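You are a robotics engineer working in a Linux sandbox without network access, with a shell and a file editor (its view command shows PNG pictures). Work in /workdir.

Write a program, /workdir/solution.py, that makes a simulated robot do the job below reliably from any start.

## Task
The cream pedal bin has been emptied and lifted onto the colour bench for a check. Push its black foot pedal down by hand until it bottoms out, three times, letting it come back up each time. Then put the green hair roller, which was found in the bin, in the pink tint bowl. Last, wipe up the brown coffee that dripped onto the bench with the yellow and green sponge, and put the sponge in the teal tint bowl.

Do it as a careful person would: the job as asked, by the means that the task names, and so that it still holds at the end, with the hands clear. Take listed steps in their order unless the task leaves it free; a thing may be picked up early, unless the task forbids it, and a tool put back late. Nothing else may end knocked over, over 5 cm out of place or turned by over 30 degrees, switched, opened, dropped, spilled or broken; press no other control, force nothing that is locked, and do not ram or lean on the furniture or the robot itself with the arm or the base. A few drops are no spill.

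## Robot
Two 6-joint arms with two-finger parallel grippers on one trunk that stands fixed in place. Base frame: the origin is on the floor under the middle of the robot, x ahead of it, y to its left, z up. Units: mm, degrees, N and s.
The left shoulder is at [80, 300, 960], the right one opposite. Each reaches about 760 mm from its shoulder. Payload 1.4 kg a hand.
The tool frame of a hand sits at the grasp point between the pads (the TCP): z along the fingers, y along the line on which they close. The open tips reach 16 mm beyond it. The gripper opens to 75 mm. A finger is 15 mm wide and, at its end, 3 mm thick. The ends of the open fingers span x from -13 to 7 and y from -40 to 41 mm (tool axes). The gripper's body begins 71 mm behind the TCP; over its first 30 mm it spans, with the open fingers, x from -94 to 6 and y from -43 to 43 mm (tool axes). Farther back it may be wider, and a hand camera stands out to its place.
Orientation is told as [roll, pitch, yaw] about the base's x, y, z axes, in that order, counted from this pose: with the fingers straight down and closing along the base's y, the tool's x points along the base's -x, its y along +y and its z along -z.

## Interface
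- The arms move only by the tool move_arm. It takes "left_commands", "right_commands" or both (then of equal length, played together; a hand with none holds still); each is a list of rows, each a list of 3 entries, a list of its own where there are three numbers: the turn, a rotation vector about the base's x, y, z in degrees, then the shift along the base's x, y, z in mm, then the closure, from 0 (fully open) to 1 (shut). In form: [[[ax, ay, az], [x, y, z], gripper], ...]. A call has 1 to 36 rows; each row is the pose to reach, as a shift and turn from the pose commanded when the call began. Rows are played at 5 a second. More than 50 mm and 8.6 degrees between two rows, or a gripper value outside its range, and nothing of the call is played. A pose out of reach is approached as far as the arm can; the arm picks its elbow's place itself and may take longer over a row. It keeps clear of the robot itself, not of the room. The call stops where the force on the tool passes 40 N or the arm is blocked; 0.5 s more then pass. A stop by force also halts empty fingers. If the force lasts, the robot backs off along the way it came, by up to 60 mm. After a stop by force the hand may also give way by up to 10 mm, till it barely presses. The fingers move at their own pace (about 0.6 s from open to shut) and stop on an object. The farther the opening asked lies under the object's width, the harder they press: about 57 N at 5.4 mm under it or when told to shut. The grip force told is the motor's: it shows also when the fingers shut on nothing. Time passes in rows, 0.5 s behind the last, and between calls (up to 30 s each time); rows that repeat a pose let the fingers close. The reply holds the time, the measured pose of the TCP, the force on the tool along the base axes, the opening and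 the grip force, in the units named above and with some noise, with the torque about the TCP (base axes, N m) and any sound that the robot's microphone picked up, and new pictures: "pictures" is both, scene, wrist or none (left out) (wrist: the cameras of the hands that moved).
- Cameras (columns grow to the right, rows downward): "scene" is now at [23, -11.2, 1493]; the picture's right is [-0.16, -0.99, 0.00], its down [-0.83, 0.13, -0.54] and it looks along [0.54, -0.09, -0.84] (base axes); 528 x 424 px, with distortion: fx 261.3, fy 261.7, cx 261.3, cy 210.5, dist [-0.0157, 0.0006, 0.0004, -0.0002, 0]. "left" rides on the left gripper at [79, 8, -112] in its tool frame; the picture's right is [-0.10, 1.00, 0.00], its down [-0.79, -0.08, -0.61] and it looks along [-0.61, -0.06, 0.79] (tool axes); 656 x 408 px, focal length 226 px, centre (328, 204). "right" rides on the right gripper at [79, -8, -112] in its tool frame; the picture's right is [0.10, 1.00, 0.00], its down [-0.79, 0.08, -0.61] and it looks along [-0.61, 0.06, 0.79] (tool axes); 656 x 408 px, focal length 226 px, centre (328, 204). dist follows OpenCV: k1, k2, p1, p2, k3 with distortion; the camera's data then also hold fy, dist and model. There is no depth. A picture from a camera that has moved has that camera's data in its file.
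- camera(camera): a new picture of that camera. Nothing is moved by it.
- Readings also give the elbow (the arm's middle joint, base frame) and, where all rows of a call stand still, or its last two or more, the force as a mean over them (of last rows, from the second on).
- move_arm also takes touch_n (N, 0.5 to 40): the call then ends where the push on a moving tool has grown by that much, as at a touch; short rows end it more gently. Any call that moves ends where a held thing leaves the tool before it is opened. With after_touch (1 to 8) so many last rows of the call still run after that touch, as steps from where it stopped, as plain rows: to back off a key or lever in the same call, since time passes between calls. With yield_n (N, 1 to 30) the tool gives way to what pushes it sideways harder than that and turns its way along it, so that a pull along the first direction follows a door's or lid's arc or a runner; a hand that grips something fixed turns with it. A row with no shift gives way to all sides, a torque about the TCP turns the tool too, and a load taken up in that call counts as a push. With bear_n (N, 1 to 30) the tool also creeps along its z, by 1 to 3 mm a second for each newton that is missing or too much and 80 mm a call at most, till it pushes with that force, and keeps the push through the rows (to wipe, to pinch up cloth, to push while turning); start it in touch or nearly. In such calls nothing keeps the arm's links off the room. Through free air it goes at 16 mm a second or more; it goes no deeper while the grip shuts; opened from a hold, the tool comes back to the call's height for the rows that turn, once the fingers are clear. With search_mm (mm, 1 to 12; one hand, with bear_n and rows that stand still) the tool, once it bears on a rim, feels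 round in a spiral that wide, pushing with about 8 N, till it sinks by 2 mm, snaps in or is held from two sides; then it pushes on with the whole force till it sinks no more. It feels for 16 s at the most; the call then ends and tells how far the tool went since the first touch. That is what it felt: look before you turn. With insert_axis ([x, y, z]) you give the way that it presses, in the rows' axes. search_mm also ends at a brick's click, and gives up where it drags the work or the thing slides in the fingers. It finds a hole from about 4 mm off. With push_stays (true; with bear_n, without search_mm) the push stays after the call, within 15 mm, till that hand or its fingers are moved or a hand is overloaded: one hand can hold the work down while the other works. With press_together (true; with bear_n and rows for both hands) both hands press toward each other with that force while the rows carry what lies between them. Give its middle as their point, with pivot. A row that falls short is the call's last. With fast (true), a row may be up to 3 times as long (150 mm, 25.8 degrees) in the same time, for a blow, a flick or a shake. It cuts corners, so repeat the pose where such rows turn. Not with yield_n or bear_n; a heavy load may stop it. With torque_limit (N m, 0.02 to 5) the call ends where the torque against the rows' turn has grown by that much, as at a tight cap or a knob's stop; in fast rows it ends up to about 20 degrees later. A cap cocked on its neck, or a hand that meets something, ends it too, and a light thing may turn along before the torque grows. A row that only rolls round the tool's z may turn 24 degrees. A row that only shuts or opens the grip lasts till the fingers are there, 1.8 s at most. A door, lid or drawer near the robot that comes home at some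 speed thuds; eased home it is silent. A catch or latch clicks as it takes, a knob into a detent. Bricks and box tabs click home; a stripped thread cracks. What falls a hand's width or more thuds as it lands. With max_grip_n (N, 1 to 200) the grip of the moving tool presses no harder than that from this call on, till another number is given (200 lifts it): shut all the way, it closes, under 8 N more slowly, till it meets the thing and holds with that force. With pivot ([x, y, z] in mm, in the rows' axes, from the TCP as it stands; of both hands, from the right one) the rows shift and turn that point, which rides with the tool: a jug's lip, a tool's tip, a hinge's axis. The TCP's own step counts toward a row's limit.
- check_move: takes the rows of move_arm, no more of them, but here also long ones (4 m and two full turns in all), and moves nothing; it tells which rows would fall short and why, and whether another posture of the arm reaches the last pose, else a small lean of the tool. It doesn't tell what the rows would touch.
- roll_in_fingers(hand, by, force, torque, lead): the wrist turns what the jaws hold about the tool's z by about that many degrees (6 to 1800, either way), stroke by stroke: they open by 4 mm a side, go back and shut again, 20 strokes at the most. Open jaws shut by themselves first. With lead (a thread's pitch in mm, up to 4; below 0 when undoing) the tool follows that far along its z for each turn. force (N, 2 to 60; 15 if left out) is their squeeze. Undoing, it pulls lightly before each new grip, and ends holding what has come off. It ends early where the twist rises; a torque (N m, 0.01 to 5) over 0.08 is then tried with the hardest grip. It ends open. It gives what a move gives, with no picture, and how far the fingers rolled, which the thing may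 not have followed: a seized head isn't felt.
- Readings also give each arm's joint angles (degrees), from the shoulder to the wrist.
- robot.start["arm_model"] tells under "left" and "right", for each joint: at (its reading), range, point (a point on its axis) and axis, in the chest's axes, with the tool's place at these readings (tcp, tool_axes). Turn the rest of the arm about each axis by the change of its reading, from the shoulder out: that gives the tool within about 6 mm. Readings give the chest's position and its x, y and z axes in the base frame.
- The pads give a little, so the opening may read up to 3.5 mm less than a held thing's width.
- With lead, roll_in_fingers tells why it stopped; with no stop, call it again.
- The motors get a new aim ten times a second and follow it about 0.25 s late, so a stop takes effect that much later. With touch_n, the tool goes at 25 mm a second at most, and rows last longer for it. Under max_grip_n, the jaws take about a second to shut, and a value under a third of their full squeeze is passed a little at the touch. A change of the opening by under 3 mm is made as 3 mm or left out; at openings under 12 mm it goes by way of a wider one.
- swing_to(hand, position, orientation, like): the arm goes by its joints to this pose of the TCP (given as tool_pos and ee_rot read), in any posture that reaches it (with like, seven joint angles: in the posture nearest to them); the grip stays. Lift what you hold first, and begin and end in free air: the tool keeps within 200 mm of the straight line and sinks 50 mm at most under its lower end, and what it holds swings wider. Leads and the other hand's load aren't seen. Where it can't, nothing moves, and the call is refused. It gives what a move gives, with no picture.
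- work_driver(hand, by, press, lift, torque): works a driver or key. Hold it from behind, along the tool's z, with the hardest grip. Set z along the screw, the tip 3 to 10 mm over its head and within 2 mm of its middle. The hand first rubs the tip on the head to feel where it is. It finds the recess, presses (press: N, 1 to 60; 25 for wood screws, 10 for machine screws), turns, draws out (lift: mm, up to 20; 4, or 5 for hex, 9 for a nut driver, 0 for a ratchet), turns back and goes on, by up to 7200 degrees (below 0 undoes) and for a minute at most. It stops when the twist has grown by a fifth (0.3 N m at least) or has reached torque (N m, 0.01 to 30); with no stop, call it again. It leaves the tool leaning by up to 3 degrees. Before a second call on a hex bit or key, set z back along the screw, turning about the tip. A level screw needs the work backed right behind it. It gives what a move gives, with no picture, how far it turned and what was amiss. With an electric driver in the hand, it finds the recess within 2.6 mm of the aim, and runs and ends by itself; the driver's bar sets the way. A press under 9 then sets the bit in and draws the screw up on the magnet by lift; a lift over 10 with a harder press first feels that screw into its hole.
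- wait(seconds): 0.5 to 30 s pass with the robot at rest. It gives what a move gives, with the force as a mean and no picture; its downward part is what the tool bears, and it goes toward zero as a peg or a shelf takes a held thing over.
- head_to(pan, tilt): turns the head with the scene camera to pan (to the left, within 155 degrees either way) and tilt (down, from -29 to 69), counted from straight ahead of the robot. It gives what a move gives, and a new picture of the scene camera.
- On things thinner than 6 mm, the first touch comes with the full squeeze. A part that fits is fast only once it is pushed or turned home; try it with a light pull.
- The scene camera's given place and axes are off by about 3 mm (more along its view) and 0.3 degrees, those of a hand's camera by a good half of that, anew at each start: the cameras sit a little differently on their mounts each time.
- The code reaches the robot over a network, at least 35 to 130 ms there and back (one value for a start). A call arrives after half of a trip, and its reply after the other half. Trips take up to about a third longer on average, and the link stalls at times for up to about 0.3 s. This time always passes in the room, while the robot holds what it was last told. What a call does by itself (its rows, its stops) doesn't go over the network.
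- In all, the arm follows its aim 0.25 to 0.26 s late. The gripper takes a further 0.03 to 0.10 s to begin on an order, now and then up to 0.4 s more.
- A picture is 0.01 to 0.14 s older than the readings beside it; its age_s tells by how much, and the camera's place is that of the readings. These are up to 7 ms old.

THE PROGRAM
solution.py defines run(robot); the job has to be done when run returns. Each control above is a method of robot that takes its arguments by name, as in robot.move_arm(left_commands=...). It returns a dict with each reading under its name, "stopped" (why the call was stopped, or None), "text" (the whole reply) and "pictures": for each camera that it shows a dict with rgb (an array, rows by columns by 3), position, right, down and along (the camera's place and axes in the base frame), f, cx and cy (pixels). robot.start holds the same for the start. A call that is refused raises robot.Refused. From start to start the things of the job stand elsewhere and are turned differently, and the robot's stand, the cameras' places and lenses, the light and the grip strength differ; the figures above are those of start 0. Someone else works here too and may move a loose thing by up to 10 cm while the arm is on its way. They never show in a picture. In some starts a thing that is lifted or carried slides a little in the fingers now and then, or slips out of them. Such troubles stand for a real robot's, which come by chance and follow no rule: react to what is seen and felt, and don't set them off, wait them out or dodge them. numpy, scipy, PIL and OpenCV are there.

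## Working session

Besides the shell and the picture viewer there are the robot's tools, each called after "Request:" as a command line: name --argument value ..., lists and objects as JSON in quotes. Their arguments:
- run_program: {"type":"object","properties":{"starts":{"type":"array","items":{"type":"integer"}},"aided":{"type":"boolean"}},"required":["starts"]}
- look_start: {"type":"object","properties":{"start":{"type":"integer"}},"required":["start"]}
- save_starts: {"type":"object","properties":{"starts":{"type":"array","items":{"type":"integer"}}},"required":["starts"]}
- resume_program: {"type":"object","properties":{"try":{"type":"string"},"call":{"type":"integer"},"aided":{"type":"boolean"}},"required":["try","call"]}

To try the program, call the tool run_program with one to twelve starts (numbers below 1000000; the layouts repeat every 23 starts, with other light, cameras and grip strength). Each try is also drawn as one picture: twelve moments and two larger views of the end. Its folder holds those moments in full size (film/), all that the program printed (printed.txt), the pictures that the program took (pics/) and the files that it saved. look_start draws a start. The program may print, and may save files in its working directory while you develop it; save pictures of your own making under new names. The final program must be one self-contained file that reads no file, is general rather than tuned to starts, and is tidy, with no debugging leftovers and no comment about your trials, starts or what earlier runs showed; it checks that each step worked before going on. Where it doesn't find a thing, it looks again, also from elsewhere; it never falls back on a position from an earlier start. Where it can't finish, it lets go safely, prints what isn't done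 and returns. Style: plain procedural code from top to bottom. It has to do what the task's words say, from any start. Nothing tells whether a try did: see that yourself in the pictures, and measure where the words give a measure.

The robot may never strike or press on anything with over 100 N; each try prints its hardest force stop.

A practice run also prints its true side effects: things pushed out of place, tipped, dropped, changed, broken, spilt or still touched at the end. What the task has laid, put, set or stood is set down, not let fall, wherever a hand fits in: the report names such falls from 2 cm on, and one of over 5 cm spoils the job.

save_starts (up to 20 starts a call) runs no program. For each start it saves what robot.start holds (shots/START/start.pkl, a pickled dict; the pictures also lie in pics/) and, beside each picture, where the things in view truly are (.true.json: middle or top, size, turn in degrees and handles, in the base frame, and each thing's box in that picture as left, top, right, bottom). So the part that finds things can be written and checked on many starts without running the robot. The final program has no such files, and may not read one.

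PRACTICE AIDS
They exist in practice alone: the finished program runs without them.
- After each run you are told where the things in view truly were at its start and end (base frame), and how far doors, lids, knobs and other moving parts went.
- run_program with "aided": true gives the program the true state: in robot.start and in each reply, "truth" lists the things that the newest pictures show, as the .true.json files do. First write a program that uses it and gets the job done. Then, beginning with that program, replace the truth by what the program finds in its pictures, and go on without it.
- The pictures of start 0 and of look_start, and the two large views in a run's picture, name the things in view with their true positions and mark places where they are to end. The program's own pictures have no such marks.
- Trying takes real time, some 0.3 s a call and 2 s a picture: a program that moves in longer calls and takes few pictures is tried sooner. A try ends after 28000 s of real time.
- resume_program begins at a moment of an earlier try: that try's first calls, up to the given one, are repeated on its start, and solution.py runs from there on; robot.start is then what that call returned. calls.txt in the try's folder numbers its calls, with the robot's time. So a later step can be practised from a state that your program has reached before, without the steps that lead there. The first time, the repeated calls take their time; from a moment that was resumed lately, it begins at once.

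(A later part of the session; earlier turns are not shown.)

Request:
run_program --starts '[117,118,120,121,122,124,125,126,127,128,129,130]'

```text
start 117: the program ran to its end; ended at 242 s after 129 calls; force stops 0; side effects: none; picture: runs/031_start117/film.png
truly, at the start (base frame, mm): pedal middle [545.0, -5.0, 899.0], turned to -0.0 degrees (shut 0.0, open 6.0); hair roller middle [524.0, -250.0, 887.0], turned -29.0 degrees; tint bowl middle [489.0, -427.0, 888.0], turned -149.0 degrees; sponge middle [500.0, 162.0, 876.0]; tint bowl middle [689.0, 206.0, 888.0], turned -176.0 degrees; tint brush middle [499.0, 530.0, 863.0], turned 0.0 degrees; middle right top colour drawer middle [597.0, -418.0, 660.0], slid to 0.0 (shut 0.0, open 352.0); tint bowl middle [706.0, 382.0, 888.0], turned -90.0 degrees; tint brush middle [499.0, 600.0, 863.0], turned 0.0 degrees; hair tress middle [794.0, -322.0, 863.0], its own corners [[665.0, -279.0, 863.0], [663.0, -354.0, 863.0], [923.0, -359.0, 863.0], [924.0, -284.0, 863.0]], 100% lying open; hair tress middle [794.0, -222.0, 863.0], its own corners [[665.0, -179.0, 863.0], [663.0, -254.0, 864.0], [922.0, -259.0, 863.0], [924.0, -184.0, 863.0]], 100% lying open; hair tress middle [794.0, -422.0, 863.0], its own corners [[665.0, -379.0, 863.0], [663.0, -454.0, 863.0], [923.0, -459.0, 863.0], [924.0, -384.0, 864.0]], 100% lying open; pedal bin middle [695.0, -5.0, 1032.0], turned -90.0 degrees; kitchen scale middle [744.0, 560.0, 869.0], turned -90.0 degrees
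truly, at the end (base frame, mm): pedal middle [545.0, -5.0, 899.0], turned to -0.0 degrees (shut 0.0, open 6.0); hair roller middle [506.0, -417.0, 891.0], turned -58.0 degrees; tint bowl middle [489.0, -427.0, 888.0], turned -149.0 degrees; sponge middle [706.0, 203.0, 897.0]; tint bowl middle [687.0, 203.0, 888.0], turned -176.0 degrees; tint brush middle [499.0, 530.0, 863.0], turned 0.0 degrees; tint brush middle [499.0, 600.0, 863.0], turned 0.0 degrees; colour cream tube middle [546.0, 740.0, 869.0], turned -90.0 degrees; colour cream tube middle [546.0, 795.0, 869.0], turned -90.0 degrees
truly, parts that move: pedal turns from 0 (shut) to 6 (open) degrees: -0 at the start, -0 to 6.5 on the way, -0 at the end; middle right top colour drawer slides from 0 (shut) to 352 (open) mm: 0 at the start, 0 to 0 on the way, 0 at the end; pedal bin lid turns from 0 (shut) to 94 (open) degrees: -0 at the start, -0 to 33.9 on the way, -0 at the end; 30 vol developer pump slides from 0 (shut) to 13 (open) mm: -0 at the start, -0 to -0 on the way, -0 at the end; foil feed button slides from 0 (shut) to 3 (open) mm: -0 at the start, -0 to -0 on the way, -0 at the end; flat iron arm turns from 9 (shut) to 0 (open) degrees: 9 at the start, 9 to 9 on the way, 9 at the end; middle left colour door turns from 0 (shut) to 100 (open) degrees: 0 at the start, 0 to 0 on the way, 0 at the end; wringer crank turns from 0 (shut) to 360 (open) degrees: 0 at the start, 0 to 0 on the way, 0 at the end
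done: press the pedal three times
done: put the roller in the pink bowl
done: wipe up the coffee
done: put the sponge in the teal bowl

start 118: the program ran to its end; ended at 241 s after 127 calls; force stops 0; side effects: none; picture: runs/031_start118/film.png
truly, at the start (base frame, mm): pedal middle [561.0, -76.0, 899.0], turned to -0.0 degrees (shut 0.0, open 6.0); hair roller middle [485.0, -138.0, 887.0], turned 157.0 degrees; tint bowl middle [576.0, -428.0, 888.0], turned 95.0 degrees; sponge middle [489.0, 29.0, 876.0]; tint bowl middle [722.0, 131.0, 888.0], turned -90.0 degrees; tint brush middle [515.0, 459.0, 863.0], turned 0.0 degrees; tint brush middle [515.0, 529.0, 863.0], turned 0.0 degrees; tint bowl middle [722.0, 311.0, 888.0], turned -90.0 degrees; middle right top colour drawer middle [597.0, -468.0, 660.0], slid to 0.0 (shut 0.0, open 352.0); pedal bin middle [711.0, -76.0, 1032.0], turned -90.0 degrees; hair tress middle [794.0, -272.0, 863.0], its own corners [[665.0, -229.0, 863.0], [663.0, -304.0, 864.0], [922.0, -309.0, 863.0], [924.0, -234.0, 863.0]], 100% lying open; hair tress middle [794.0, -372.0, 863.0], its own corners [[665.0, -329.0, 863.0], [663.0, -404.0, 863.0], [923.0, -409.0, 863.0], [924.0, -334.0, 863.0]], 100% lying open; kitchen scale middle [760.0, 489.0, 869.0], turned -90.0 degrees; hair tress middle [794.0, -472.0, 863.0], its own corners [[665.0, -429.0, 863.0], [663.0, -504.0, 863.0], [923.0, -509.0, 863.0], [924.0, -434.0, 864.0]], 100% lying open
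truly, at the end (base frame, mm): pedal middle [561.0, -76.0, 899.0], turned to -0.0 degrees (shut 0.0, open 6.0); hair roller middle [580.0, -445.0, 891.0], turned 111.0 degrees; tint bowl middle [576.0, -428.0, 888.0], turned 96.0 degrees; sponge middle [717.0, 148.0, 900.0]; tint bowl middle [717.0, 132.0, 888.0], turned -89.0 degrees; tint brush middle [515.0, 529.0, 863.0], turned 0.0 degrees; tint brush middle [515.0, 459.0, 863.0], turned 0.0 degrees; colour cream tube middle [546.0, 690.0, 869.0], turned -90.0 degrees; colour cream tube middle [546.0, 745.0, 869.0], turned -90.0 degrees
truly, parts that move: pedal turns from 0 (shut) to 6 (open) degrees: -0 at the start, -0 to 6.5 on the way, -0 at the end; middle right top colour drawer slides from 0 (shut) to 352 (open) mm: 0 at the start, 0 to 0 on the way, 0 at the end; wringer crank turns from 0 (shut) to 360 (open) degrees: 0 at the start, 0 to 0 on the way, 0 at the end; pedal bin lid turns from 0 (shut) to 94 (open) degrees: -0 at the start, -0 to 15.3 on the way, -0 at the end; 30 vol developer pump slides from 0 (shut) to 13 (open) mm: -0 at the start, -0 to -0 on the way, -0 at the end; flat iron arm turns from 9 (shut) to 0 (open) degrees: 9 at the start, 9 to 9 on the way, 9 at the end; middle left colour door turns from 0 (shut) to 100 (open) degrees: 0 at the start, 0 to 0 on the way, 0 at the end; 20 vol developer pump slides from 0 (shut) to 13 (open) mm: -0 at the start, -0 to -0 on the way, -0 at the end
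done: press the pedal three times
done: put the roller in the pink bowl
done: wipe up the coffee
done: put the sponge in the teal bowl

start 120: the program ran to its end; ended at 240 s after 125 calls; force stops 0; side effects: none; picture: runs/031_start120/film.png
truly, at the start (base frame, mm): pedal middle [494.0, -155.0, 899.0], turned to -0.0 degrees (shut 0.0, open 6.0); hair roller middle [449.0, -200.0, 887.0], turned 58.0 degrees; tint bowl middle [500.0, -523.0, 888.0], turned -33.0 degrees; sponge middle [453.0, -44.0, 876.0]; tint bowl middle [695.0, 58.0, 888.0], turned -175.0 degrees; tint brush middle [448.0, 380.0, 863.0], turned 0.0 degrees; tint brush middle [448.0, 450.0, 863.0], turned 0.0 degrees; kitchen scale tare button middle [607.0, 355.0, 879.0], slid to -0.0 (shut 0.0, open 2.0); tint bowl middle [655.0, 232.0, 888.0], turned -90.0 degrees; pedal bin middle [644.0, -155.0, 1032.0], turned -90.0 degrees; colour cream tube middle [496.0, 590.0, 869.0], turned -90.0 degrees; kitchen scale middle [693.0, 410.0, 869.0], turned -90.0 degrees; tube cap middle [560.0, 590.0, 874.0], turned -90.0 degrees; hair tress middle [744.0, -372.0, 863.0], its own corners [[615.0, -329.0, 863.0], [613.0, -404.0, 864.0], [872.0, -409.0, 863.0], [874.0, -334.0, 863.0]], 100% lying open; middle right top colour drawer middle [547.0, -568.0, 660.0], slid to 0.0 (shut 0.0, open 352.0); hair tress middle [744.0, -472.0, 863.0], its own corners [[615.0, -429.0, 863.0], [613.0, -504.0, 863.0], [873.0, -509.0, 863.0], [874.0, -434.0, 863.0]], 100% lying open
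truly, at the end (base frame, mm): pedal middle [494.0, -155.0, 899.0], turned to -0.0 degrees (shut 0.0, open 6.0); hair roller middle [487.0, -511.0, 891.0], turned 2.0 degrees; tint bowl middle [500.0, -523.0, 888.0], turned -33.0 degrees; sponge middle [708.0, 61.0, 899.0]; tint bowl middle [689.0, 59.0, 888.0], turned -173.0 degrees; tint brush middle [448.0, 450.0, 863.0], turned 0.0 degrees; colour cream tube middle [496.0, 590.0, 869.0], turned -90.0 degrees; tint brush middle [448.0, 380.0, 863.0], turned 0.0 degrees; colour cream tube middle [496.0, 645.0, 869.0], turned -90.0 degrees; colour cream tube middle [496.0, 700.0, 869.0], turned -90.0 degrees; tube cap middle [560.0, 590.0, 874.0], turned -90.0 degrees; tube cap middle [560.0, 645.0, 874.0], turned -90.0 degrees; tube cap middle [560.0, 700.0, 874.0], turned -90.0 degrees
truly, parts that move: pedal turns from 0 (shut) to 6 (open) degrees: -0 at the start, -0 to 6.5 on the way, -0 at the end; kitchen scale tare button slides from 0 (shut) to 2 (open) mm: -0 at the start, -0 to -0 on the way, -0 at the end; middle right top colour drawer slides from 0 (shut) to 352 (open) mm: 0 at the start, 0 to 0 on the way, 0 at the end; wringer crank turns from 0 (shut) to 360 (open) degrees: 0 at the start, 0 to 0 on the way, 0 at the end; pedal bin lid turns from 0 (shut) to 94 (open) degrees: -0 at the start, -0 to 18.7 on the way, -0 at the end; 30 vol developer pump slides from 0 (shut) to 13 (open) mm: -0 at the start, -0 to -0 on the way, -0 at the end; middle left colour door turns from 0 (shut) to 100 (open) degrees: 0 at the start, 0 to 0 on the way, 0 at the end; 20 vol developer pump slides from 0 (shut) to 13 (open) mm: -0 at the start, -0 to -0 on the way, -0 at the end
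done: press the pedal three times
done: put the roller in the pink bowl
done: wipe up the coffee
done: put the sponge in the teal bowl

start 121: the program ran to its end; ended at 248 s after 124 calls; force stops 0; side effects: none; picture: runs/031_start121/film.png
truly, at the start (base frame, mm): pedal middle [501.0, -55.0, 899.0], turned to -0.0 degrees (shut 0.0, open 6.0); hair roller middle [462.0, -246.0, 887.0], turned -49.0 degrees; tint bowl middle [501.0, -426.0, 888.0], turned 158.0 degrees; sponge middle [451.0, 32.0, 876.0]; tint bowl middle [661.0, 152.0, 888.0], turned -90.0 degrees; tint brush middle [454.0, 480.0, 863.0], turned 0.0 degrees; tint brush middle [454.0, 550.0, 863.0], turned 0.0 degrees; kitchen scale tare button middle [613.0, 455.0, 879.0], slid to -0.0 (shut 0.0, open 2.0); tint bowl middle [661.0, 332.0, 888.0], turned -90.0 degrees; kitchen scale middle [699.0, 510.0, 869.0], turned -90.0 degrees; middle right top colour drawer middle [547.0, -468.0, 660.0], slid to 0.0 (shut 0.0, open 352.0); wringer crank middle [749.0, 450.0, 1069.0], turned to 0.0 degrees (shut 0.0, open 360.0); pedal bin middle [651.0, -55.0, 1032.0], turned -90.0 degrees; colour cream tube middle [730.0, 510.0, 1080.0], turned -90.0 degrees; hair tress middle [744.0, -272.0, 863.0], its own corners [[615.0, -229.0, 863.0], [613.0, -304.0, 864.0], [872.0, -309.0, 863.0], [874.0, -234.0, 863.0]], 100% lying open; hair tress middle [744.0, -372.0, 863.0], its own corners [[615.0, -329.0, 863.0], [613.0, -404.0, 863.0], [873.0, -409.0, 863.0], [874.0, -334.0, 863.0]], 100% lying open
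truly, at the end (base frame, mm): pedal middle [501.0, -55.0, 899.0], turned to -0.0 degrees (shut 0.0, open 6.0); hair roller middle [519.0, -432.0, 891.0], turned -76.0 degrees; tint bowl middle [501.0, -426.0, 888.0], turned 158.0 degrees; sponge middle [660.0, 167.0, 898.0]; tint bowl middle [661.0, 151.0, 888.0], turned -90.0 degrees; tint brush middle [454.0, 550.0, 863.0], turned 0.0 degrees; tint brush middle [454.0, 480.0, 863.0], turned 0.0 degrees; colour cream tube middle [496.0, 690.0, 869.0], turned -90.0 degrees; colour cream tube middle [496.0, 745.0, 869.0], turned -90.0 degrees; tube cap middle [560.0, 690.0, 874.0], turned -90.0 degrees; colour cream tube middle [496.0, 800.0, 869.0], turned -90.0 degrees; tube cap middle [560.0, 745.0, 874.0], turned -90.0 degrees
truly, parts that move: pedal turns from 0 (shut) to 6 (open) degrees: -0 at the start, -0 to 6.5 on the way, -0 at the end; kitchen scale tare button slides from 0 (shut) to 2 (open) mm: -0 at the start, -0 to -0 on the way, -0 at the end; middle right top colour drawer slides from 0 (shut) to 352 (open) mm: 0 at the start, 0 to 0 on the way, 0 at the end; wringer crank turns from 0 (shut) to 360 (open) degrees: 0 at the start, 0 to 0 on the way, 0 at the end; pedal bin lid turns from 0 (shut) to 94 (open) degrees: -0 at the start, -0 to 36.7 on the way, -0 at the end; 30 vol developer pump slides from 0 (shut) to 13 (open) mm: -0 at the start, -0 to -0 on the way, -0 at the end; flat iron arm turns from 9 (shut) to 0 (open) degrees: 9 at the start, 9 to 9 on the way, 9 at the end; middle left colour door turns from 0 (shut) to 100 (open) degrees: 0 at the start, 0 to 0 on the way, 0 at the end
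left arm: stopped in row 4 (left hand): the held thing left the tool; the commanded pose is now the measured one
done: press the pedal three times
done: put the roller in the pink bowl
done: wipe up the coffee
done: put the sponge in the teal bowl

start 122: the program ran to its end; ended at 307 s after 154 calls; force stops 0; side effects: none; picture: runs/031_start122/film.png
truly, at the start (base frame, mm): pedal middle [576.0, -55.0, 899.0], turned to -0.0 degrees (shut 0.0, open 6.0); hair roller middle [516.0, -229.0, 887.0], turned 168.0 degrees; tint bowl middle [482.0, -408.0, 888.0], turned -69.0 degrees; sponge middle [480.0, -53.0, 876.0]; tint bowl middle [737.0, 152.0, 888.0], turned -90.0 degrees; tint brush middle [530.0, 480.0, 863.0], turned 0.0 degrees; tint brush middle [530.0, 550.0, 863.0], turned 0.0 degrees; kitchen scale tare button middle [689.0, 455.0, 879.0], slid to -0.0 (shut 0.0, open 2.0); tint bowl middle [737.0, 332.0, 888.0], turned -90.0 degrees; middle right top colour drawer middle [597.0, -468.0, 660.0], slid to 0.0 (shut 0.0, open 352.0); kitchen scale middle [775.0, 510.0, 869.0], turned -90.0 degrees
truly, at the end (base frame, mm): pedal middle [576.0, -55.0, 899.0], turned to -0.0 degrees (shut 0.0, open 6.0); hair roller middle [526.0, -462.0, 891.0], turned 139.0 degrees; tint bowl middle [533.0, -477.0, 888.0], turned -67.0 degrees; sponge middle [739.0, 168.0, 900.0]; tint bowl middle [737.0, 152.0, 888.0], turned -90.0 degrees; tint brush middle [530.0, 550.0, 863.0], turned 0.0 degrees; tint brush middle [530.0, 480.0, 863.0], turned 0.0 degrees; colour cream tube middle [546.0, 690.0, 869.0], turned -90.0 degrees; colour cream tube middle [546.0, 745.0, 869.0], turned -90.0 degrees
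truly, parts that move: pedal turns from 0 (shut) to 6 (open) degrees: -0 at the start, -0 to 6.5 on the way, -0 at the end; kitchen scale tare button slides from 0 (shut) to 2 (open) mm: -0 at the start, -0 to -0 on the way, -0 at the end; middle right top colour drawer slides from 0 (shut) to 352 (open) mm: 0 at the start, 0 to 0 on the way, 0 at the end; wringer crank turns from 0 (shut) to 360 (open) degrees: 0 at the start, 0 to 0 on the way, 0 at the end; pedal bin lid turns from 0 (shut) to 94 (open) degrees: -0 at the start, -0 to 36.3 on the way, -0 at the end; 30 vol developer pump slides from 0 (shut) to 13 (open) mm: -0 at the start, -0 to -0 on the way, -0 at the end; foil feed button slides from 0 (shut) to 3 (open) mm: -0 at the start, -0 to -0 on the way, -0 at the end; flat iron arm turns from 9 (shut) to 0 (open) degrees: 9 at the start, 9 to 9 on the way, 9 at the end
something near the hand has been moved
done: press the pedal three times
done: put the roller in the pink bowl
done: wipe up the coffee
done: put the sponge in the teal bowl

start 124: the program ran to its end; ended at 286 s after 147 calls; force stops 0; side effects: none; picture: runs/031_start124/film.png
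truly, at the start (base frame, mm): pedal middle [576.0, -5.0, 899.0], turned to -0.0 degrees (shut 0.0, open 6.0); hair roller middle [494.0, -152.0, 887.0], turned -63.0 degrees; tint bowl middle [538.0, -363.0, 888.0], turned 13.0 degrees; sponge middle [551.0, 86.0, 876.0]; tint bowl middle [750.0, 210.0, 888.0], turned 5.0 degrees; tint brush middle [529.0, 530.0, 863.0], turned 0.0 degrees; middle right top colour drawer middle [597.0, -418.0, 660.0], slid to 0.0 (shut 0.0, open 352.0); tint brush middle [529.0, 600.0, 863.0], turned 0.0 degrees; tint bowl middle [736.0, 382.0, 888.0], turned -90.0 degrees; kitchen scale tare button middle [688.0, 505.0, 879.0], slid to -0.0 (shut 0.0, open 2.0); hair tress middle [794.0, -322.0, 863.0], its own corners [[665.0, -279.0, 863.0], [663.0, -354.0, 863.0], [923.0, -359.0, 863.0], [924.0, -284.0, 863.0]], 100% lying open; hair tress middle [794.0, -222.0, 863.0], its own corners [[665.0, -179.0, 863.0], [663.0, -254.0, 864.0], [922.0, -259.0, 863.0], [924.0, -184.0, 863.0]], 100% lying open; hair tress middle [794.0, -422.0, 863.0], its own corners [[665.0, -379.0, 863.0], [663.0, -454.0, 863.0], [923.0, -459.0, 863.0], [924.0, -384.0, 864.0]], 100% lying open; pedal bin middle [726.0, -5.0, 1032.0], turned -90.0 degrees; middle left colour door middle [438.0, 177.0, 458.0], turned to 0.0 degrees (shut 0.0, open 100.0)
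truly, at the end (base frame, mm): pedal middle [576.0, -5.0, 899.0], turned to -0.0 degrees (shut 0.0, open 6.0); hair roller middle [522.0, -366.0, 891.0], turned -88.0 degrees; tint bowl middle [538.0, -363.0, 888.0], turned 13.0 degrees; sponge middle [730.0, 208.0, 901.0]; tint bowl middle [747.0, 210.0, 888.0], turned 5.0 degrees; tint brush middle [529.0, 530.0, 863.0], turned 0.0 degrees; tint brush middle [529.0, 600.0, 863.0], turned 0.0 degrees; colour cream tube middle [546.0, 740.0, 869.0], turned -90.0 degrees
truly, parts that move: pedal turns from 0 (shut) to 6 (open) degrees: -0 at the start, -0 to 6.5 on the way, -0 at the end; middle right top colour drawer slides from 0 (shut) to 352 (open) mm: 0 at the start, 0 to 0 on the way, 0 at the end; kitchen scale tare button slides from 0 (shut) to 2 (open) mm: -0 at the start, -0 to -0 on the way, -0 at the end; middle left colour door turns from 0 (shut) to 100 (open) degrees: 0 at the start, 0 to 0 on the way, 0 at the end; pedal bin lid turns from 0 (shut) to 94 (open) degrees: -0 at the start, -0 to 40.3 on the way, -0 at the end; 30 vol developer pump slides from 0 (shut) to 13 (open) mm: -0 at the start, -0 to -0 on the way, -0 at the end; 20 vol developer pump slides from 0 (shut) to 13 (open) mm: -0 at the start, -0 to -0 on the way, -0 at the end; flat iron arm turns from 9 (shut) to 0 (open) degrees: 9 at the start, 9 to 9 on the way, 9 at the end
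done: press the pedal three times
done: put the roller in the pink bowl
done: wipe up the coffee
done: put the sponge in the teal bowl

start 125: the program ran to its end; ended at 312 s after 155 calls; force stops 0; side effects: none; picture: runs/031_start125/film.png
truly, at the start (base frame, mm): pedal middle [590.0, -55.0, 899.0], turned to -0.0 degrees (shut 0.0, open 6.0); hair roller middle [561.0, -137.0, 887.0], turned -100.0 degrees; tint bowl middle [543.0, -480.0, 888.0], turned -127.0 degrees; sponge middle [527.0, 30.0, 876.0]; tint bowl middle [750.0, 152.0, 888.0], turned -90.0 degrees; tint brush middle [543.0, 480.0, 863.0], turned 0.0 degrees; tint brush middle [543.0, 550.0, 863.0], turned 0.0 degrees; kitchen scale tare button middle [702.0, 455.0, 879.0], slid to -0.0 (shut 0.0, open 2.0); tint bowl middle [750.0, 332.0, 888.0], turned -90.0 degrees; middle right top colour drawer middle [647.0, -468.0, 660.0], slid to 0.0 (shut 0.0, open 352.0); pedal bin middle [740.0, -55.0, 1032.0], turned -90.0 degrees; kitchen scale middle [788.0, 510.0, 869.0], turned -90.0 degrees; hair tress middle [844.0, -272.0, 863.0], its own corners [[715.0, -229.0, 863.0], [713.0, -304.0, 864.0], [972.0, -309.0, 863.0], [974.0, -234.0, 863.0]], 100% lying open
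truly, at the end (base frame, mm): pedal middle [590.0, -55.0, 899.0], turned to -0.0 degrees (shut 0.0, open 6.0); hair roller middle [555.0, -466.0, 891.0], turned -170.0 degrees; tint bowl middle [543.0, -480.0, 888.0], turned -127.0 degrees; sponge middle [749.0, 172.0, 901.0]; tint bowl middle [749.0, 153.0, 888.0], turned -89.0 degrees; tint brush middle [543.0, 550.0, 863.0], turned 0.0 degrees; tint brush middle [543.0, 480.0, 863.0], turned 0.0 degrees
truly, parts that move: pedal turns from 0 (shut) to 6 (open) degrees: -0 at the start, -0 to 6.5 on the way, -0 at the end; kitchen scale tare button slides from 0 (shut) to 2 (open) mm: -0 at the start, -0 to -0 on the way, -0 at the end; middle right top colour drawer slides from 0 (shut) to 352 (open) mm: 0 at the start, 0 to 0 on the way, 0 at the end; pedal bin lid turns from 0 (shut) to 94 (open) degrees: -0 at the start, -0 to 29.6 on the way, -0 at the end; 30 vol developer pump slides from 0 (shut) to 13 (open) mm: -0 at the start, -0 to -0 on the way, -0 at the end; foil feed button slides from 0 (shut) to 3 (open) mm: -0 at the start, -0 to -0 on the way, -0 at the end; flat iron arm turns from 9 (shut) to 0 (open) degrees: 9 at the start, 9 to 9 on the way, 9 at the end; middle left colour door turns from 0 (shut) to 100 (open) degrees: 0 at the start, 0 to 0 on the way, 0 at the end
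done: press the pedal three times
done: put the roller in the pink bowl
done: wipe up the coffee
done: put the sponge in the teal bowl

start 126: the program ran to its end; ended at 276 s after 138 calls; force stops 0; side effects: none; picture: runs/031_start126/film.png
truly, at the start (base frame, mm): pedal middle [561.0, -24.0, 899.0], turned to -0.0 degrees (shut 0.0, open 6.0); hair roller middle [521.0, -125.0, 887.0], turned -123.0 degrees; tint bowl middle [528.0, -349.0, 888.0], turned 125.0 degrees; sponge middle [505.0, 62.0, 876.0]; tint bowl middle [722.0, 183.0, 888.0], turned -90.0 degrees; tint brush middle [515.0, 511.0, 863.0], turned 0.0 degrees; tint brush middle [515.0, 581.0, 863.0], turned 0.0 degrees; middle right top colour drawer middle [597.0, -418.0, 660.0], slid to 0.0 (shut 0.0, open 352.0); kitchen scale tare button middle [674.0, 486.0, 879.0], slid to -0.0 (shut 0.0, open 2.0); tint bowl middle [722.0, 363.0, 888.0], turned -90.0 degrees; hair tress middle [794.0, -322.0, 863.0], its own corners [[665.0, -279.0, 863.0], [663.0, -354.0, 863.0], [923.0, -359.0, 863.0], [924.0, -284.0, 863.0]], 100% lying open; hair tress middle [794.0, -222.0, 863.0], its own corners [[665.0, -179.0, 863.0], [663.0, -254.0, 864.0], [922.0, -259.0, 863.0], [924.0, -184.0, 863.0]], 100% lying open; hair tress middle [794.0, -422.0, 863.0], its own corners [[665.0, -379.0, 863.0], [663.0, -454.0, 863.0], [923.0, -459.0, 863.0], [924.0, -384.0, 864.0]], 100% lying open; pedal bin middle [711.0, -24.0, 1032.0], turned -90.0 degrees; kitchen scale middle [760.0, 541.0, 869.0], turned -90.0 degrees
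truly, at the end (base frame, mm): pedal middle [561.0, -24.0, 899.0], turned to -0.0 degrees (shut 0.0, open 6.0); hair roller middle [515.0, -426.0, 891.0], turned 179.0 degrees; tint bowl middle [505.0, -410.0, 888.0], turned 126.0 degrees; sponge middle [718.0, 199.0, 900.0]; tint bowl middle [718.0, 183.0, 888.0], turned -89.0 degrees; tint brush middle [515.0, 581.0, 863.0], turned 0.0 degrees; tint brush middle [515.0, 511.0, 863.0], turned 0.0 degrees; colour cream tube middle [546.0, 740.0, 869.0], turned -90.0 degrees
truly, parts that move: pedal turns from 0 (shut) to 6 (open) degrees: -0 at the start, -0 to 6.5 on the way, -0 at the end; middle right top colour drawer slides from 0 (shut) to 352 (open) mm: 0 at the start, 0 to 0 on the way, 0 at the end; kitchen scale tare button slides from 0 (shut) to 2 (open) mm: -0 at the start, -0 to -0 on the way, -0 at the end; pedal bin lid turns from 0 (shut) to 94 (open) degrees: -0 at the start, -0 to 24.7 on the way, -0 at the end; 30 vol developer pump slides from 0 (shut) to 13 (open) mm: -0 at the start, -0 to -0 on the way, -0 at the end; flat iron arm turns from 9 (shut) to 0 (open) degrees: 9 at the start, 9 to 9 on the way, 9 at the end; foil feed button slides from 0 (shut) to 3 (open) mm: -0 at the start, -0 to -0 on the way, -0 at the end; middle left colour door turns from 0 (shut) to 100 (open) degrees: 0 at the start, 0 to 0 on the way, 0 at the end
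something near the hand has been moved
left arm: stopped in row 26 (left hand): the held thing left the tool; the commanded pose is now the measured one
done: press the pedal three times
done: put the roller in the pink bowl
done: wipe up the coffee
done: put the sponge in the teal bowl

start 127: the program ran to its end; ended at 239 s after 122 calls; force stops 0; side effects: none; picture: runs/031_start127/film.png
truly, at the start (base frame, mm): pedal middle [501.0, 45.0, 899.0], turned to -0.0 degrees (shut 0.0, open 6.0); hair roller middle [475.0, -85.0, 887.0], turned 153.0 degrees; tint bowl middle [476.0, -223.0, 888.0], turned -180.0 degrees; sponge middle [454.0, 184.0, 876.0]; tint bowl middle [661.0, 252.0, 888.0], turned -90.0 degrees; tint brush middle [454.0, 580.0, 863.0], turned 0.0 degrees; tint bowl middle [661.0, 432.0, 888.0], turned -90.0 degrees; kitchen scale tare button middle [613.0, 555.0, 879.0], slid to -0.0 (shut 0.0, open 2.0); middle right top colour drawer middle [547.0, -368.0, 660.0], slid to 0.0 (shut 0.0, open 352.0); tint brush middle [454.0, 650.0, 863.0], turned 0.0 degrees; pedal bin middle [651.0, 45.0, 1032.0], turned -90.0 degrees; kitchen scale middle [699.0, 610.0, 869.0], turned -90.0 degrees; middle left colour door middle [388.0, 227.0, 458.0], turned to 0.0 degrees (shut 0.0, open 100.0); hair tress middle [744.0, -272.0, 863.0], its own corners [[615.0, -229.0, 863.0], [613.0, -304.0, 863.0], [873.0, -309.0, 863.0], [874.0, -234.0, 863.0]], 100% lying open; hair tress middle [744.0, -372.0, 863.0], its own corners [[615.0, -329.0, 863.0], [613.0, -404.0, 863.0], [873.0, -409.0, 863.0], [874.0, -334.0, 864.0]], 100% lying open
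truly, at the end (base frame, mm): pedal middle [501.0, 45.0, 899.0], turned to -0.0 degrees (shut 0.0, open 6.0); hair roller middle [492.0, -222.0, 891.0], turned -166.0 degrees; tint bowl middle [476.0, -223.0, 888.0], turned -180.0 degrees; sponge middle [661.0, 270.0, 898.0]; tint bowl middle [661.0, 252.0, 888.0], turned -90.0 degrees; tint brush middle [454.0, 580.0, 863.0], turned 0.0 degrees; tint brush middle [454.0, 650.0, 863.0], turned 0.0 degrees; colour cream tube middle [496.0, 790.0, 869.0], turned -90.0 degrees; paddle brush middle [420.0, -826.0, 874.0], turned -93.0 degrees; colour cream tube middle [496.0, 845.0, 869.0], turned -90.0 degrees
truly, parts that move: pedal turns from 0 (shut) to 6 (open) degrees: -0 at the start, -0 to 6.5 on the way, -0 at the end; kitchen scale tare button slides from 0 (shut) to 2 (open) mm: -0 at the start, -0 to -0 on the way, -0 at the end; middle right top colour drawer slides from 0 (shut) to 352 (open) mm: 0 at the start, 0 to 0 on the way, 0 at the end; middle left colour door turns from 0 (shut) to 100 (open) degrees: 0 at the start, 0 to 0 on the way, 0 at the end; pedal bin lid turns from 0 (shut) to 94 (open) degrees: -0 at the start, -0 to 35.4 on the way, -0 at the end; wringer crank turns from 0 (shut) to 360 (open) degrees: 0 at the start, 0 to 0 on the way, 0 at the end; 30 vol developer pump slides from 0 (shut) to 13 (open) mm: -0 at the start, -0 to -0 on the way, -0 at the end; foil feed button slides from 0 (shut) to 3 (open) mm: -0 at the start, -0 to -0 on the way, -0 at the end
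done: press the pedal three times
done: put the roller in the pink bowl
done: wipe up the coffee
done: put the sponge in the teal bowl

start 128: the program ran to its end; ended at 260 s after 135 calls; force stops 0; side effects: none; picture: runs/031_start128/film.png
truly, at the start (base frame, mm): pedal middle [548.0, -5.0, 899.0], turned to -0.0 degrees (shut 0.0, open 6.0); hair roller middle [531.0, -95.0, 887.0], turned -123.0 degrees; tint bowl middle [527.0, -420.0, 888.0], turned -137.0 degrees; sponge middle [512.0, 163.0, 876.0]; tint bowl middle [709.0, 202.0, 888.0], turned -90.0 degrees; tint brush middle [502.0, 530.0, 863.0], turned 0.0 degrees; middle right top colour drawer middle [597.0, -418.0, 660.0], slid to 0.0 (shut 0.0, open 352.0); tint bowl middle [709.0, 382.0, 888.0], turned -90.0 degrees; tint brush middle [502.0, 600.0, 863.0], turned 0.0 degrees; kitchen scale tare button middle [661.0, 505.0, 879.0], slid to -0.0 (shut 0.0, open 2.0); hair tress middle [794.0, -322.0, 863.0], its own corners [[665.0, -279.0, 863.0], [663.0, -354.0, 863.0], [923.0, -359.0, 863.0], [924.0, -284.0, 863.0]], 100% lying open; hair tress middle [794.0, -222.0, 863.0], its own corners [[665.0, -179.0, 863.0], [663.0, -254.0, 864.0], [922.0, -259.0, 863.0], [924.0, -184.0, 863.0]], 100% lying open; hair tress middle [794.0, -422.0, 863.0], its own corners [[665.0, -379.0, 863.0], [663.0, -454.0, 863.0], [923.0, -459.0, 863.0], [924.0, -384.0, 864.0]], 100% lying open; pedal bin middle [698.0, -5.0, 1032.0], turned -90.0 degrees; kitchen scale middle [747.0, 560.0, 869.0], turned -90.0 degrees; middle left colour door middle [438.0, 177.0, 458.0], turned to 0.0 degrees (shut 0.0, open 100.0)
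truly, at the end (base frame, mm): pedal middle [548.0, -5.0, 899.0], turned to -0.0 degrees (shut 0.0, open 6.0); hair roller middle [544.0, -410.0, 891.0], turned 170.0 degrees; tint bowl middle [527.0, -420.0, 888.0], turned -137.0 degrees; sponge middle [709.0, 219.0, 900.0]; tint bowl middle [709.0, 202.0, 888.0], turned -90.0 degrees; tint brush middle [502.0, 530.0, 863.0], turned 0.0 degrees; tint brush middle [502.0, 600.0, 863.0], turned 0.0 degrees; colour cream tube middle [546.0, 740.0, 869.0], turned -90.0 degrees
truly, parts that move: pedal turns from 0 (shut) to 6 (open) degrees: -0 at the start, -0 to 6.5 on the way, -0 at the end; middle right top colour drawer slides from 0 (shut) to 352 (open) mm: 0 at the start, 0 to 0 on the way, 0 at the end; kitchen scale tare button slides from 0 (shut) to 2 (open) mm: -0 at the start, -0 to -0 on the way, -0 at the end; middle left colour door turns from 0 (shut) to 100 (open) degrees: 0 at the start, 0 to 0 on the way, 0 at the end; pedal bin lid turns from 0 (shut) to 94 (open) degrees: -0 at the start, -0 to 33.4 on the way, -0 at the end; 30 vol developer pump slides from 0 (shut) to 13 (open) mm: -0 at the start, -0 to -0 on the way, -0 at the end; foil feed button slides from 0 (shut) to 3 (open) mm: -0 at the start, -0 to -0 on the way, -0 at the end; flat iron arm turns from 9 (shut) to 0 (open) degrees: 9 at the start, 9 to 9 on the way, 9 at the end
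done: press the pedal three times
done: put the roller in the pink bowl
done: wipe up the coffee
done: put the sponge in the teal bowl

start 129: the program ran to its end; ended at 247 s after 125 calls; force stops 0; side effects: none; picture: runs/031_start129/film.png
truly, at the start (base frame, mm): pedal middle [538.0, 45.0, 899.0], turned to -0.0 degrees (shut 0.0, open 6.0); hair roller middle [506.0, -22.0, 887.0], turned 122.0 degrees; tint bowl middle [550.0, -274.0, 888.0], turned -131.0 degrees; sponge middle [489.0, 133.0, 876.0]; tint bowl middle [699.0, 252.0, 888.0], turned -90.0 degrees; tint brush middle [492.0, 580.0, 863.0], turned 0.0 degrees; middle right top colour drawer middle [597.0, -368.0, 660.0], slid to 0.0 (shut 0.0, open 352.0); tint bowl middle [699.0, 432.0, 888.0], turned -90.0 degrees; kitchen scale tare button middle [651.0, 555.0, 879.0], slid to -0.0 (shut 0.0, open 2.0); tint brush middle [492.0, 650.0, 863.0], turned 0.0 degrees; pedal bin middle [688.0, 45.0, 1032.0], turned -90.0 degrees; hair tress middle [794.0, -272.0, 863.0], its own corners [[665.0, -229.0, 863.0], [663.0, -304.0, 863.0], [923.0, -309.0, 863.0], [924.0, -234.0, 863.0]], 100% lying open; hair tress middle [794.0, -372.0, 863.0], its own corners [[665.0, -329.0, 863.0], [663.0, -404.0, 863.0], [923.0, -409.0, 863.0], [924.0, -334.0, 864.0]], 100% lying open; hair tress middle [794.0, -172.0, 863.0], its own corners [[665.0, -129.0, 863.0], [663.0, -204.0, 864.0], [922.0, -209.0, 863.0], [924.0, -134.0, 863.0]], 100% lying open; middle left colour door middle [438.0, 227.0, 458.0], turned to 0.0 degrees (shut 0.0, open 100.0)
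truly, at the end (base frame, mm): pedal middle [538.0, 45.0, 899.0], turned to -0.0 degrees (shut 0.0, open 6.0); hair roller middle [564.0, -260.0, 891.0], turned 75.0 degrees; tint bowl middle [551.0, -273.0, 888.0], turned -131.0 degrees; sponge middle [693.0, 271.0, 898.0]; tint bowl middle [694.0, 253.0, 888.0], turned -90.0 degrees; tint brush middle [492.0, 580.0, 863.0], turned 0.0 degrees; tint brush middle [492.0, 650.0, 863.0], turned 0.0 degrees; paddle brush middle [470.0, -826.0, 874.0], turned -93.0 degrees
truly, parts that move: pedal turns from 0 (shut) to 6 (open) degrees: -0 at the start, -0 to 6.5 on the way, -0 at the end; middle right top colour drawer slides from 0 (shut) to 352 (open) mm: 0 at the start, 0 to 0 on the way, 0 at the end; kitchen scale tare button slides from 0 (shut) to 2 (open) mm: -0 at the start, -0 to -0 on the way, -0 at the end; middle left colour door turns from 0 (shut) to 100 (open) degrees: 0 at the start, 0 to 0 on the way, 0 at the end; pedal bin lid turns from 0 (shut) to 94 (open) degrees: -0 at the start, -0 to 14.8 on the way, -0 at the end; 30 vol developer pump slides from 0 (shut) to 13 (open) mm: -0 at the start, -0 to -0 on the way, -0 at the end; foil feed button slides from 0 (shut) to 3 (open) mm: -0 at the start, -0 to -0 on the way, -0 at the end; flat iron arm turns from 9 (shut) to 0 (open) degrees: 9 at the start, 9 to 9 on the way, 9 at the end
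done: press the pedal three times
done: put the roller in the pink bowl
done: wipe up the coffee
done: put the sponge in the teal bowl

start 130: the program ran to its end; ended at 257 s after 126 calls; force stops 0; side effects: none; picture: runs/031_start130/film.png
truly, at the start (base frame, mm): pedal middle [536.0, -55.0, 899.0], turned to -0.0 degrees (shut 0.0, open 6.0); hair roller middle [502.0, -152.0, 887.0], turned 13.0 degrees; tint bowl middle [484.0, -352.0, 888.0], turned 54.0 degrees; sponge middle [471.0, 90.0, 876.0]; tint bowl middle [682.0, 163.0, 888.0], turned 174.0 degrees; tint brush middle [490.0, 480.0, 863.0], turned 0.0 degrees; tint brush middle [490.0, 550.0, 863.0], turned 0.0 degrees; tint bowl middle [697.0, 332.0, 888.0], turned -90.0 degrees; kitchen scale middle [735.0, 510.0, 869.0], turned -90.0 degrees; middle right top colour drawer middle [597.0, -468.0, 660.0], slid to 0.0 (shut 0.0, open 352.0); tube cap middle [610.0, 690.0, 874.0], turned -90.0 degrees
truly, at the end (base frame, mm): pedal middle [536.0, -55.0, 899.0], turned to -0.0 degrees (shut 0.0, open 6.0); hair roller middle [478.0, -368.0, 891.0], turned -28.0 degrees; tint bowl middle [484.0, -353.0, 888.0], turned 54.0 degrees; sponge middle [698.0, 162.0, 900.0]; tint bowl middle [680.0, 164.0, 888.0], turned 175.0 degrees; tint brush middle [490.0, 550.0, 863.0], turned 0.0 degrees; tint brush middle [490.0, 480.0, 863.0], turned 0.0 degrees; colour cream tube middle [546.0, 690.0, 869.0], turned -90.0 degrees; colour cream tube middle [546.0, 745.0, 869.0], turned -90.0 degrees
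truly, parts that move: pedal turns from 0 (shut) to 6 (open) degrees: -0 at the start, -0 to 6.5 on the way, -0 at the end; middle right top colour drawer slides from 0 (shut) to 352 (open) mm: 0 at the start, 0 to 0 on the way, 0 at the end; wringer crank turns from 0 (shut) to 360 (open) degrees: 0 at the start, 0 to 0 on the way, 0 at the end; pedal bin lid turns from 0 (shut) to 94 (open) degrees: -0 at the start, -0 to 22.9 on the way, -0 at the end; 30 vol developer pump slides from 0 (shut) to 13 (open) mm: -0 at the start, -0 to -0 on the way, -0 at the end; foil feed button slides from 0 (shut) to 3 (open) mm: -0 at the start, -0 to -0 on the way, -0 at the end; middle left colour door turns from 0 (shut) to 100 (open) degrees: 0 at the start, 0 to 0 on the way, 0 at the end; 20 vol developer pump slides from 0 (shut) to 13 (open) mm: -0 at the start, -0 to -0 on the way, -0 at the end
done: press the pedal three times
done: put the roller in the pink bowl
done: wipe up the coffee
done: put the sponge in the teal bowl
```

```bash
cd /workdir && ls runs/031_start121 runs/031_start121/pics | head -80; head -40 runs/031_start121/calls.txt | cut -c1-260; grep -n -i -E "stop|left the|heard|thud|click" runs/031_start121/calls.txt | cut -c1-260 | head -30
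```

```text
runs/031_start121:
calls.txt
film
film.png
pics
printed.txt
solution.py

runs/031_start121/pics:
000_left.json
000_left.png
000_right.json
000_right.png
000_scene.json
000_scene.png
006_scene.json
006_scene.png
007_scene.json
007_scene.png
008_scene.json
008_scene.png
011_scene.json
011_scene.png
012_left.json
012_left.png
016_left.json
016_left.png
017_scene.json
017_scene.png
035_scene.json
035_scene.png
049_scene.json
049_scene.png
064_scene.json
064_scene.png
069_scene.json
069_scene.png
071_scene.json
071_scene.png
072_right.json
072_right.png
074_right.json
074_right.png
075_scene.json
075_scene.png
077_right.json
077_right.png
079_right.json
079_right.png
083_right.json
083_right.png
084_right.json
084_right.png
086_right.json
086_right.png
089_right.json
089_right.png
096_right.json
096_right.png
098_scene.json
098_scene.png
099_scene.json
099_scene.png
101_scene.json
101_scene.png
102_left.json
102_left.png
104_left.json
104_left.png
105_scene.json
105_scene.png
107_left.json
107_left.png
111_left.json
111_left.png
130_scene.json
130_scene.png
131_left.json
131_left.png
133_left.json
1 1.6 s move_arm
2 4.8 s move_arm
3 6.4 s move_arm
4 9.3 s move_arm
5 10.6 s head_to
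6 10.8 s camera
7 12.6 s camera
8 20.7 s move_arm
9 20.9 s camera
10 21.1 s camera
11 27.1 s move_arm
12 28.8 s move_arm
13 28.9 s camera
14 29.2 s camera
15 30.2 s move_arm
16 32.1 s move_arm
17 33.4 s move_arm
18 34.9 s move_arm
19 36.3 s move_arm
20 37.8 s move_arm
21 39.2 s move_arm
22 40.9 s move_arm
23 44.2 s move_arm
24 46.4 s move_arm
25 54.3 s move_arm
26 55.2 s move_arm
27 56.3 s move_arm
28 56.5 s camera
29 57.6 s move_arm
30 59.6 s move_arm
31 61.8 s move_arm
32 63.2 s move_arm
33 64.7 s move_arm
34 66.3 s move_arm
35 69.4 s move_arm
36 71.9 s move_arm
37 79.5 s move_arm
38 80.6 s move_arm
39 80.7 s camera
40 82.0 s move_arm
```

```bash
cd /workdir && cat > dev/endsheet.py <<'EOF'
import cv2,numpy as np,glob,sys
runs=sorted(glob.glob(sys.argv[1])); rows=[]
for r in runs:
    sc=sorted(glob.glob(r+'/pics/*_scene.png')); pair=[]
    for f in (sc[2],sc[-1]):
        im=cv2.imread(f)[130:240,110:430]; im=cv2.resize(im,None,fx=2.4,fy=2.4,interpolation=cv2.INTER_CUBIC)
        cv2.putText(im,r.split('start')[1]+' '+f.split('/')[-1][:3],(3,20),0,.7,(0,0,255),2); pair.append(im)
    rows.append(np.hstack(pair))
for k in range(0,len(rows),6): cv2.imwrite(f'dev/end{k//6}.png',np.vstack(rows[k:k+6]))
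EOF
python dev/endsheet.py 'runs/031_start*'; ls dev/end*.png
```

```text
dev/end0.png
dev/end1.png
```

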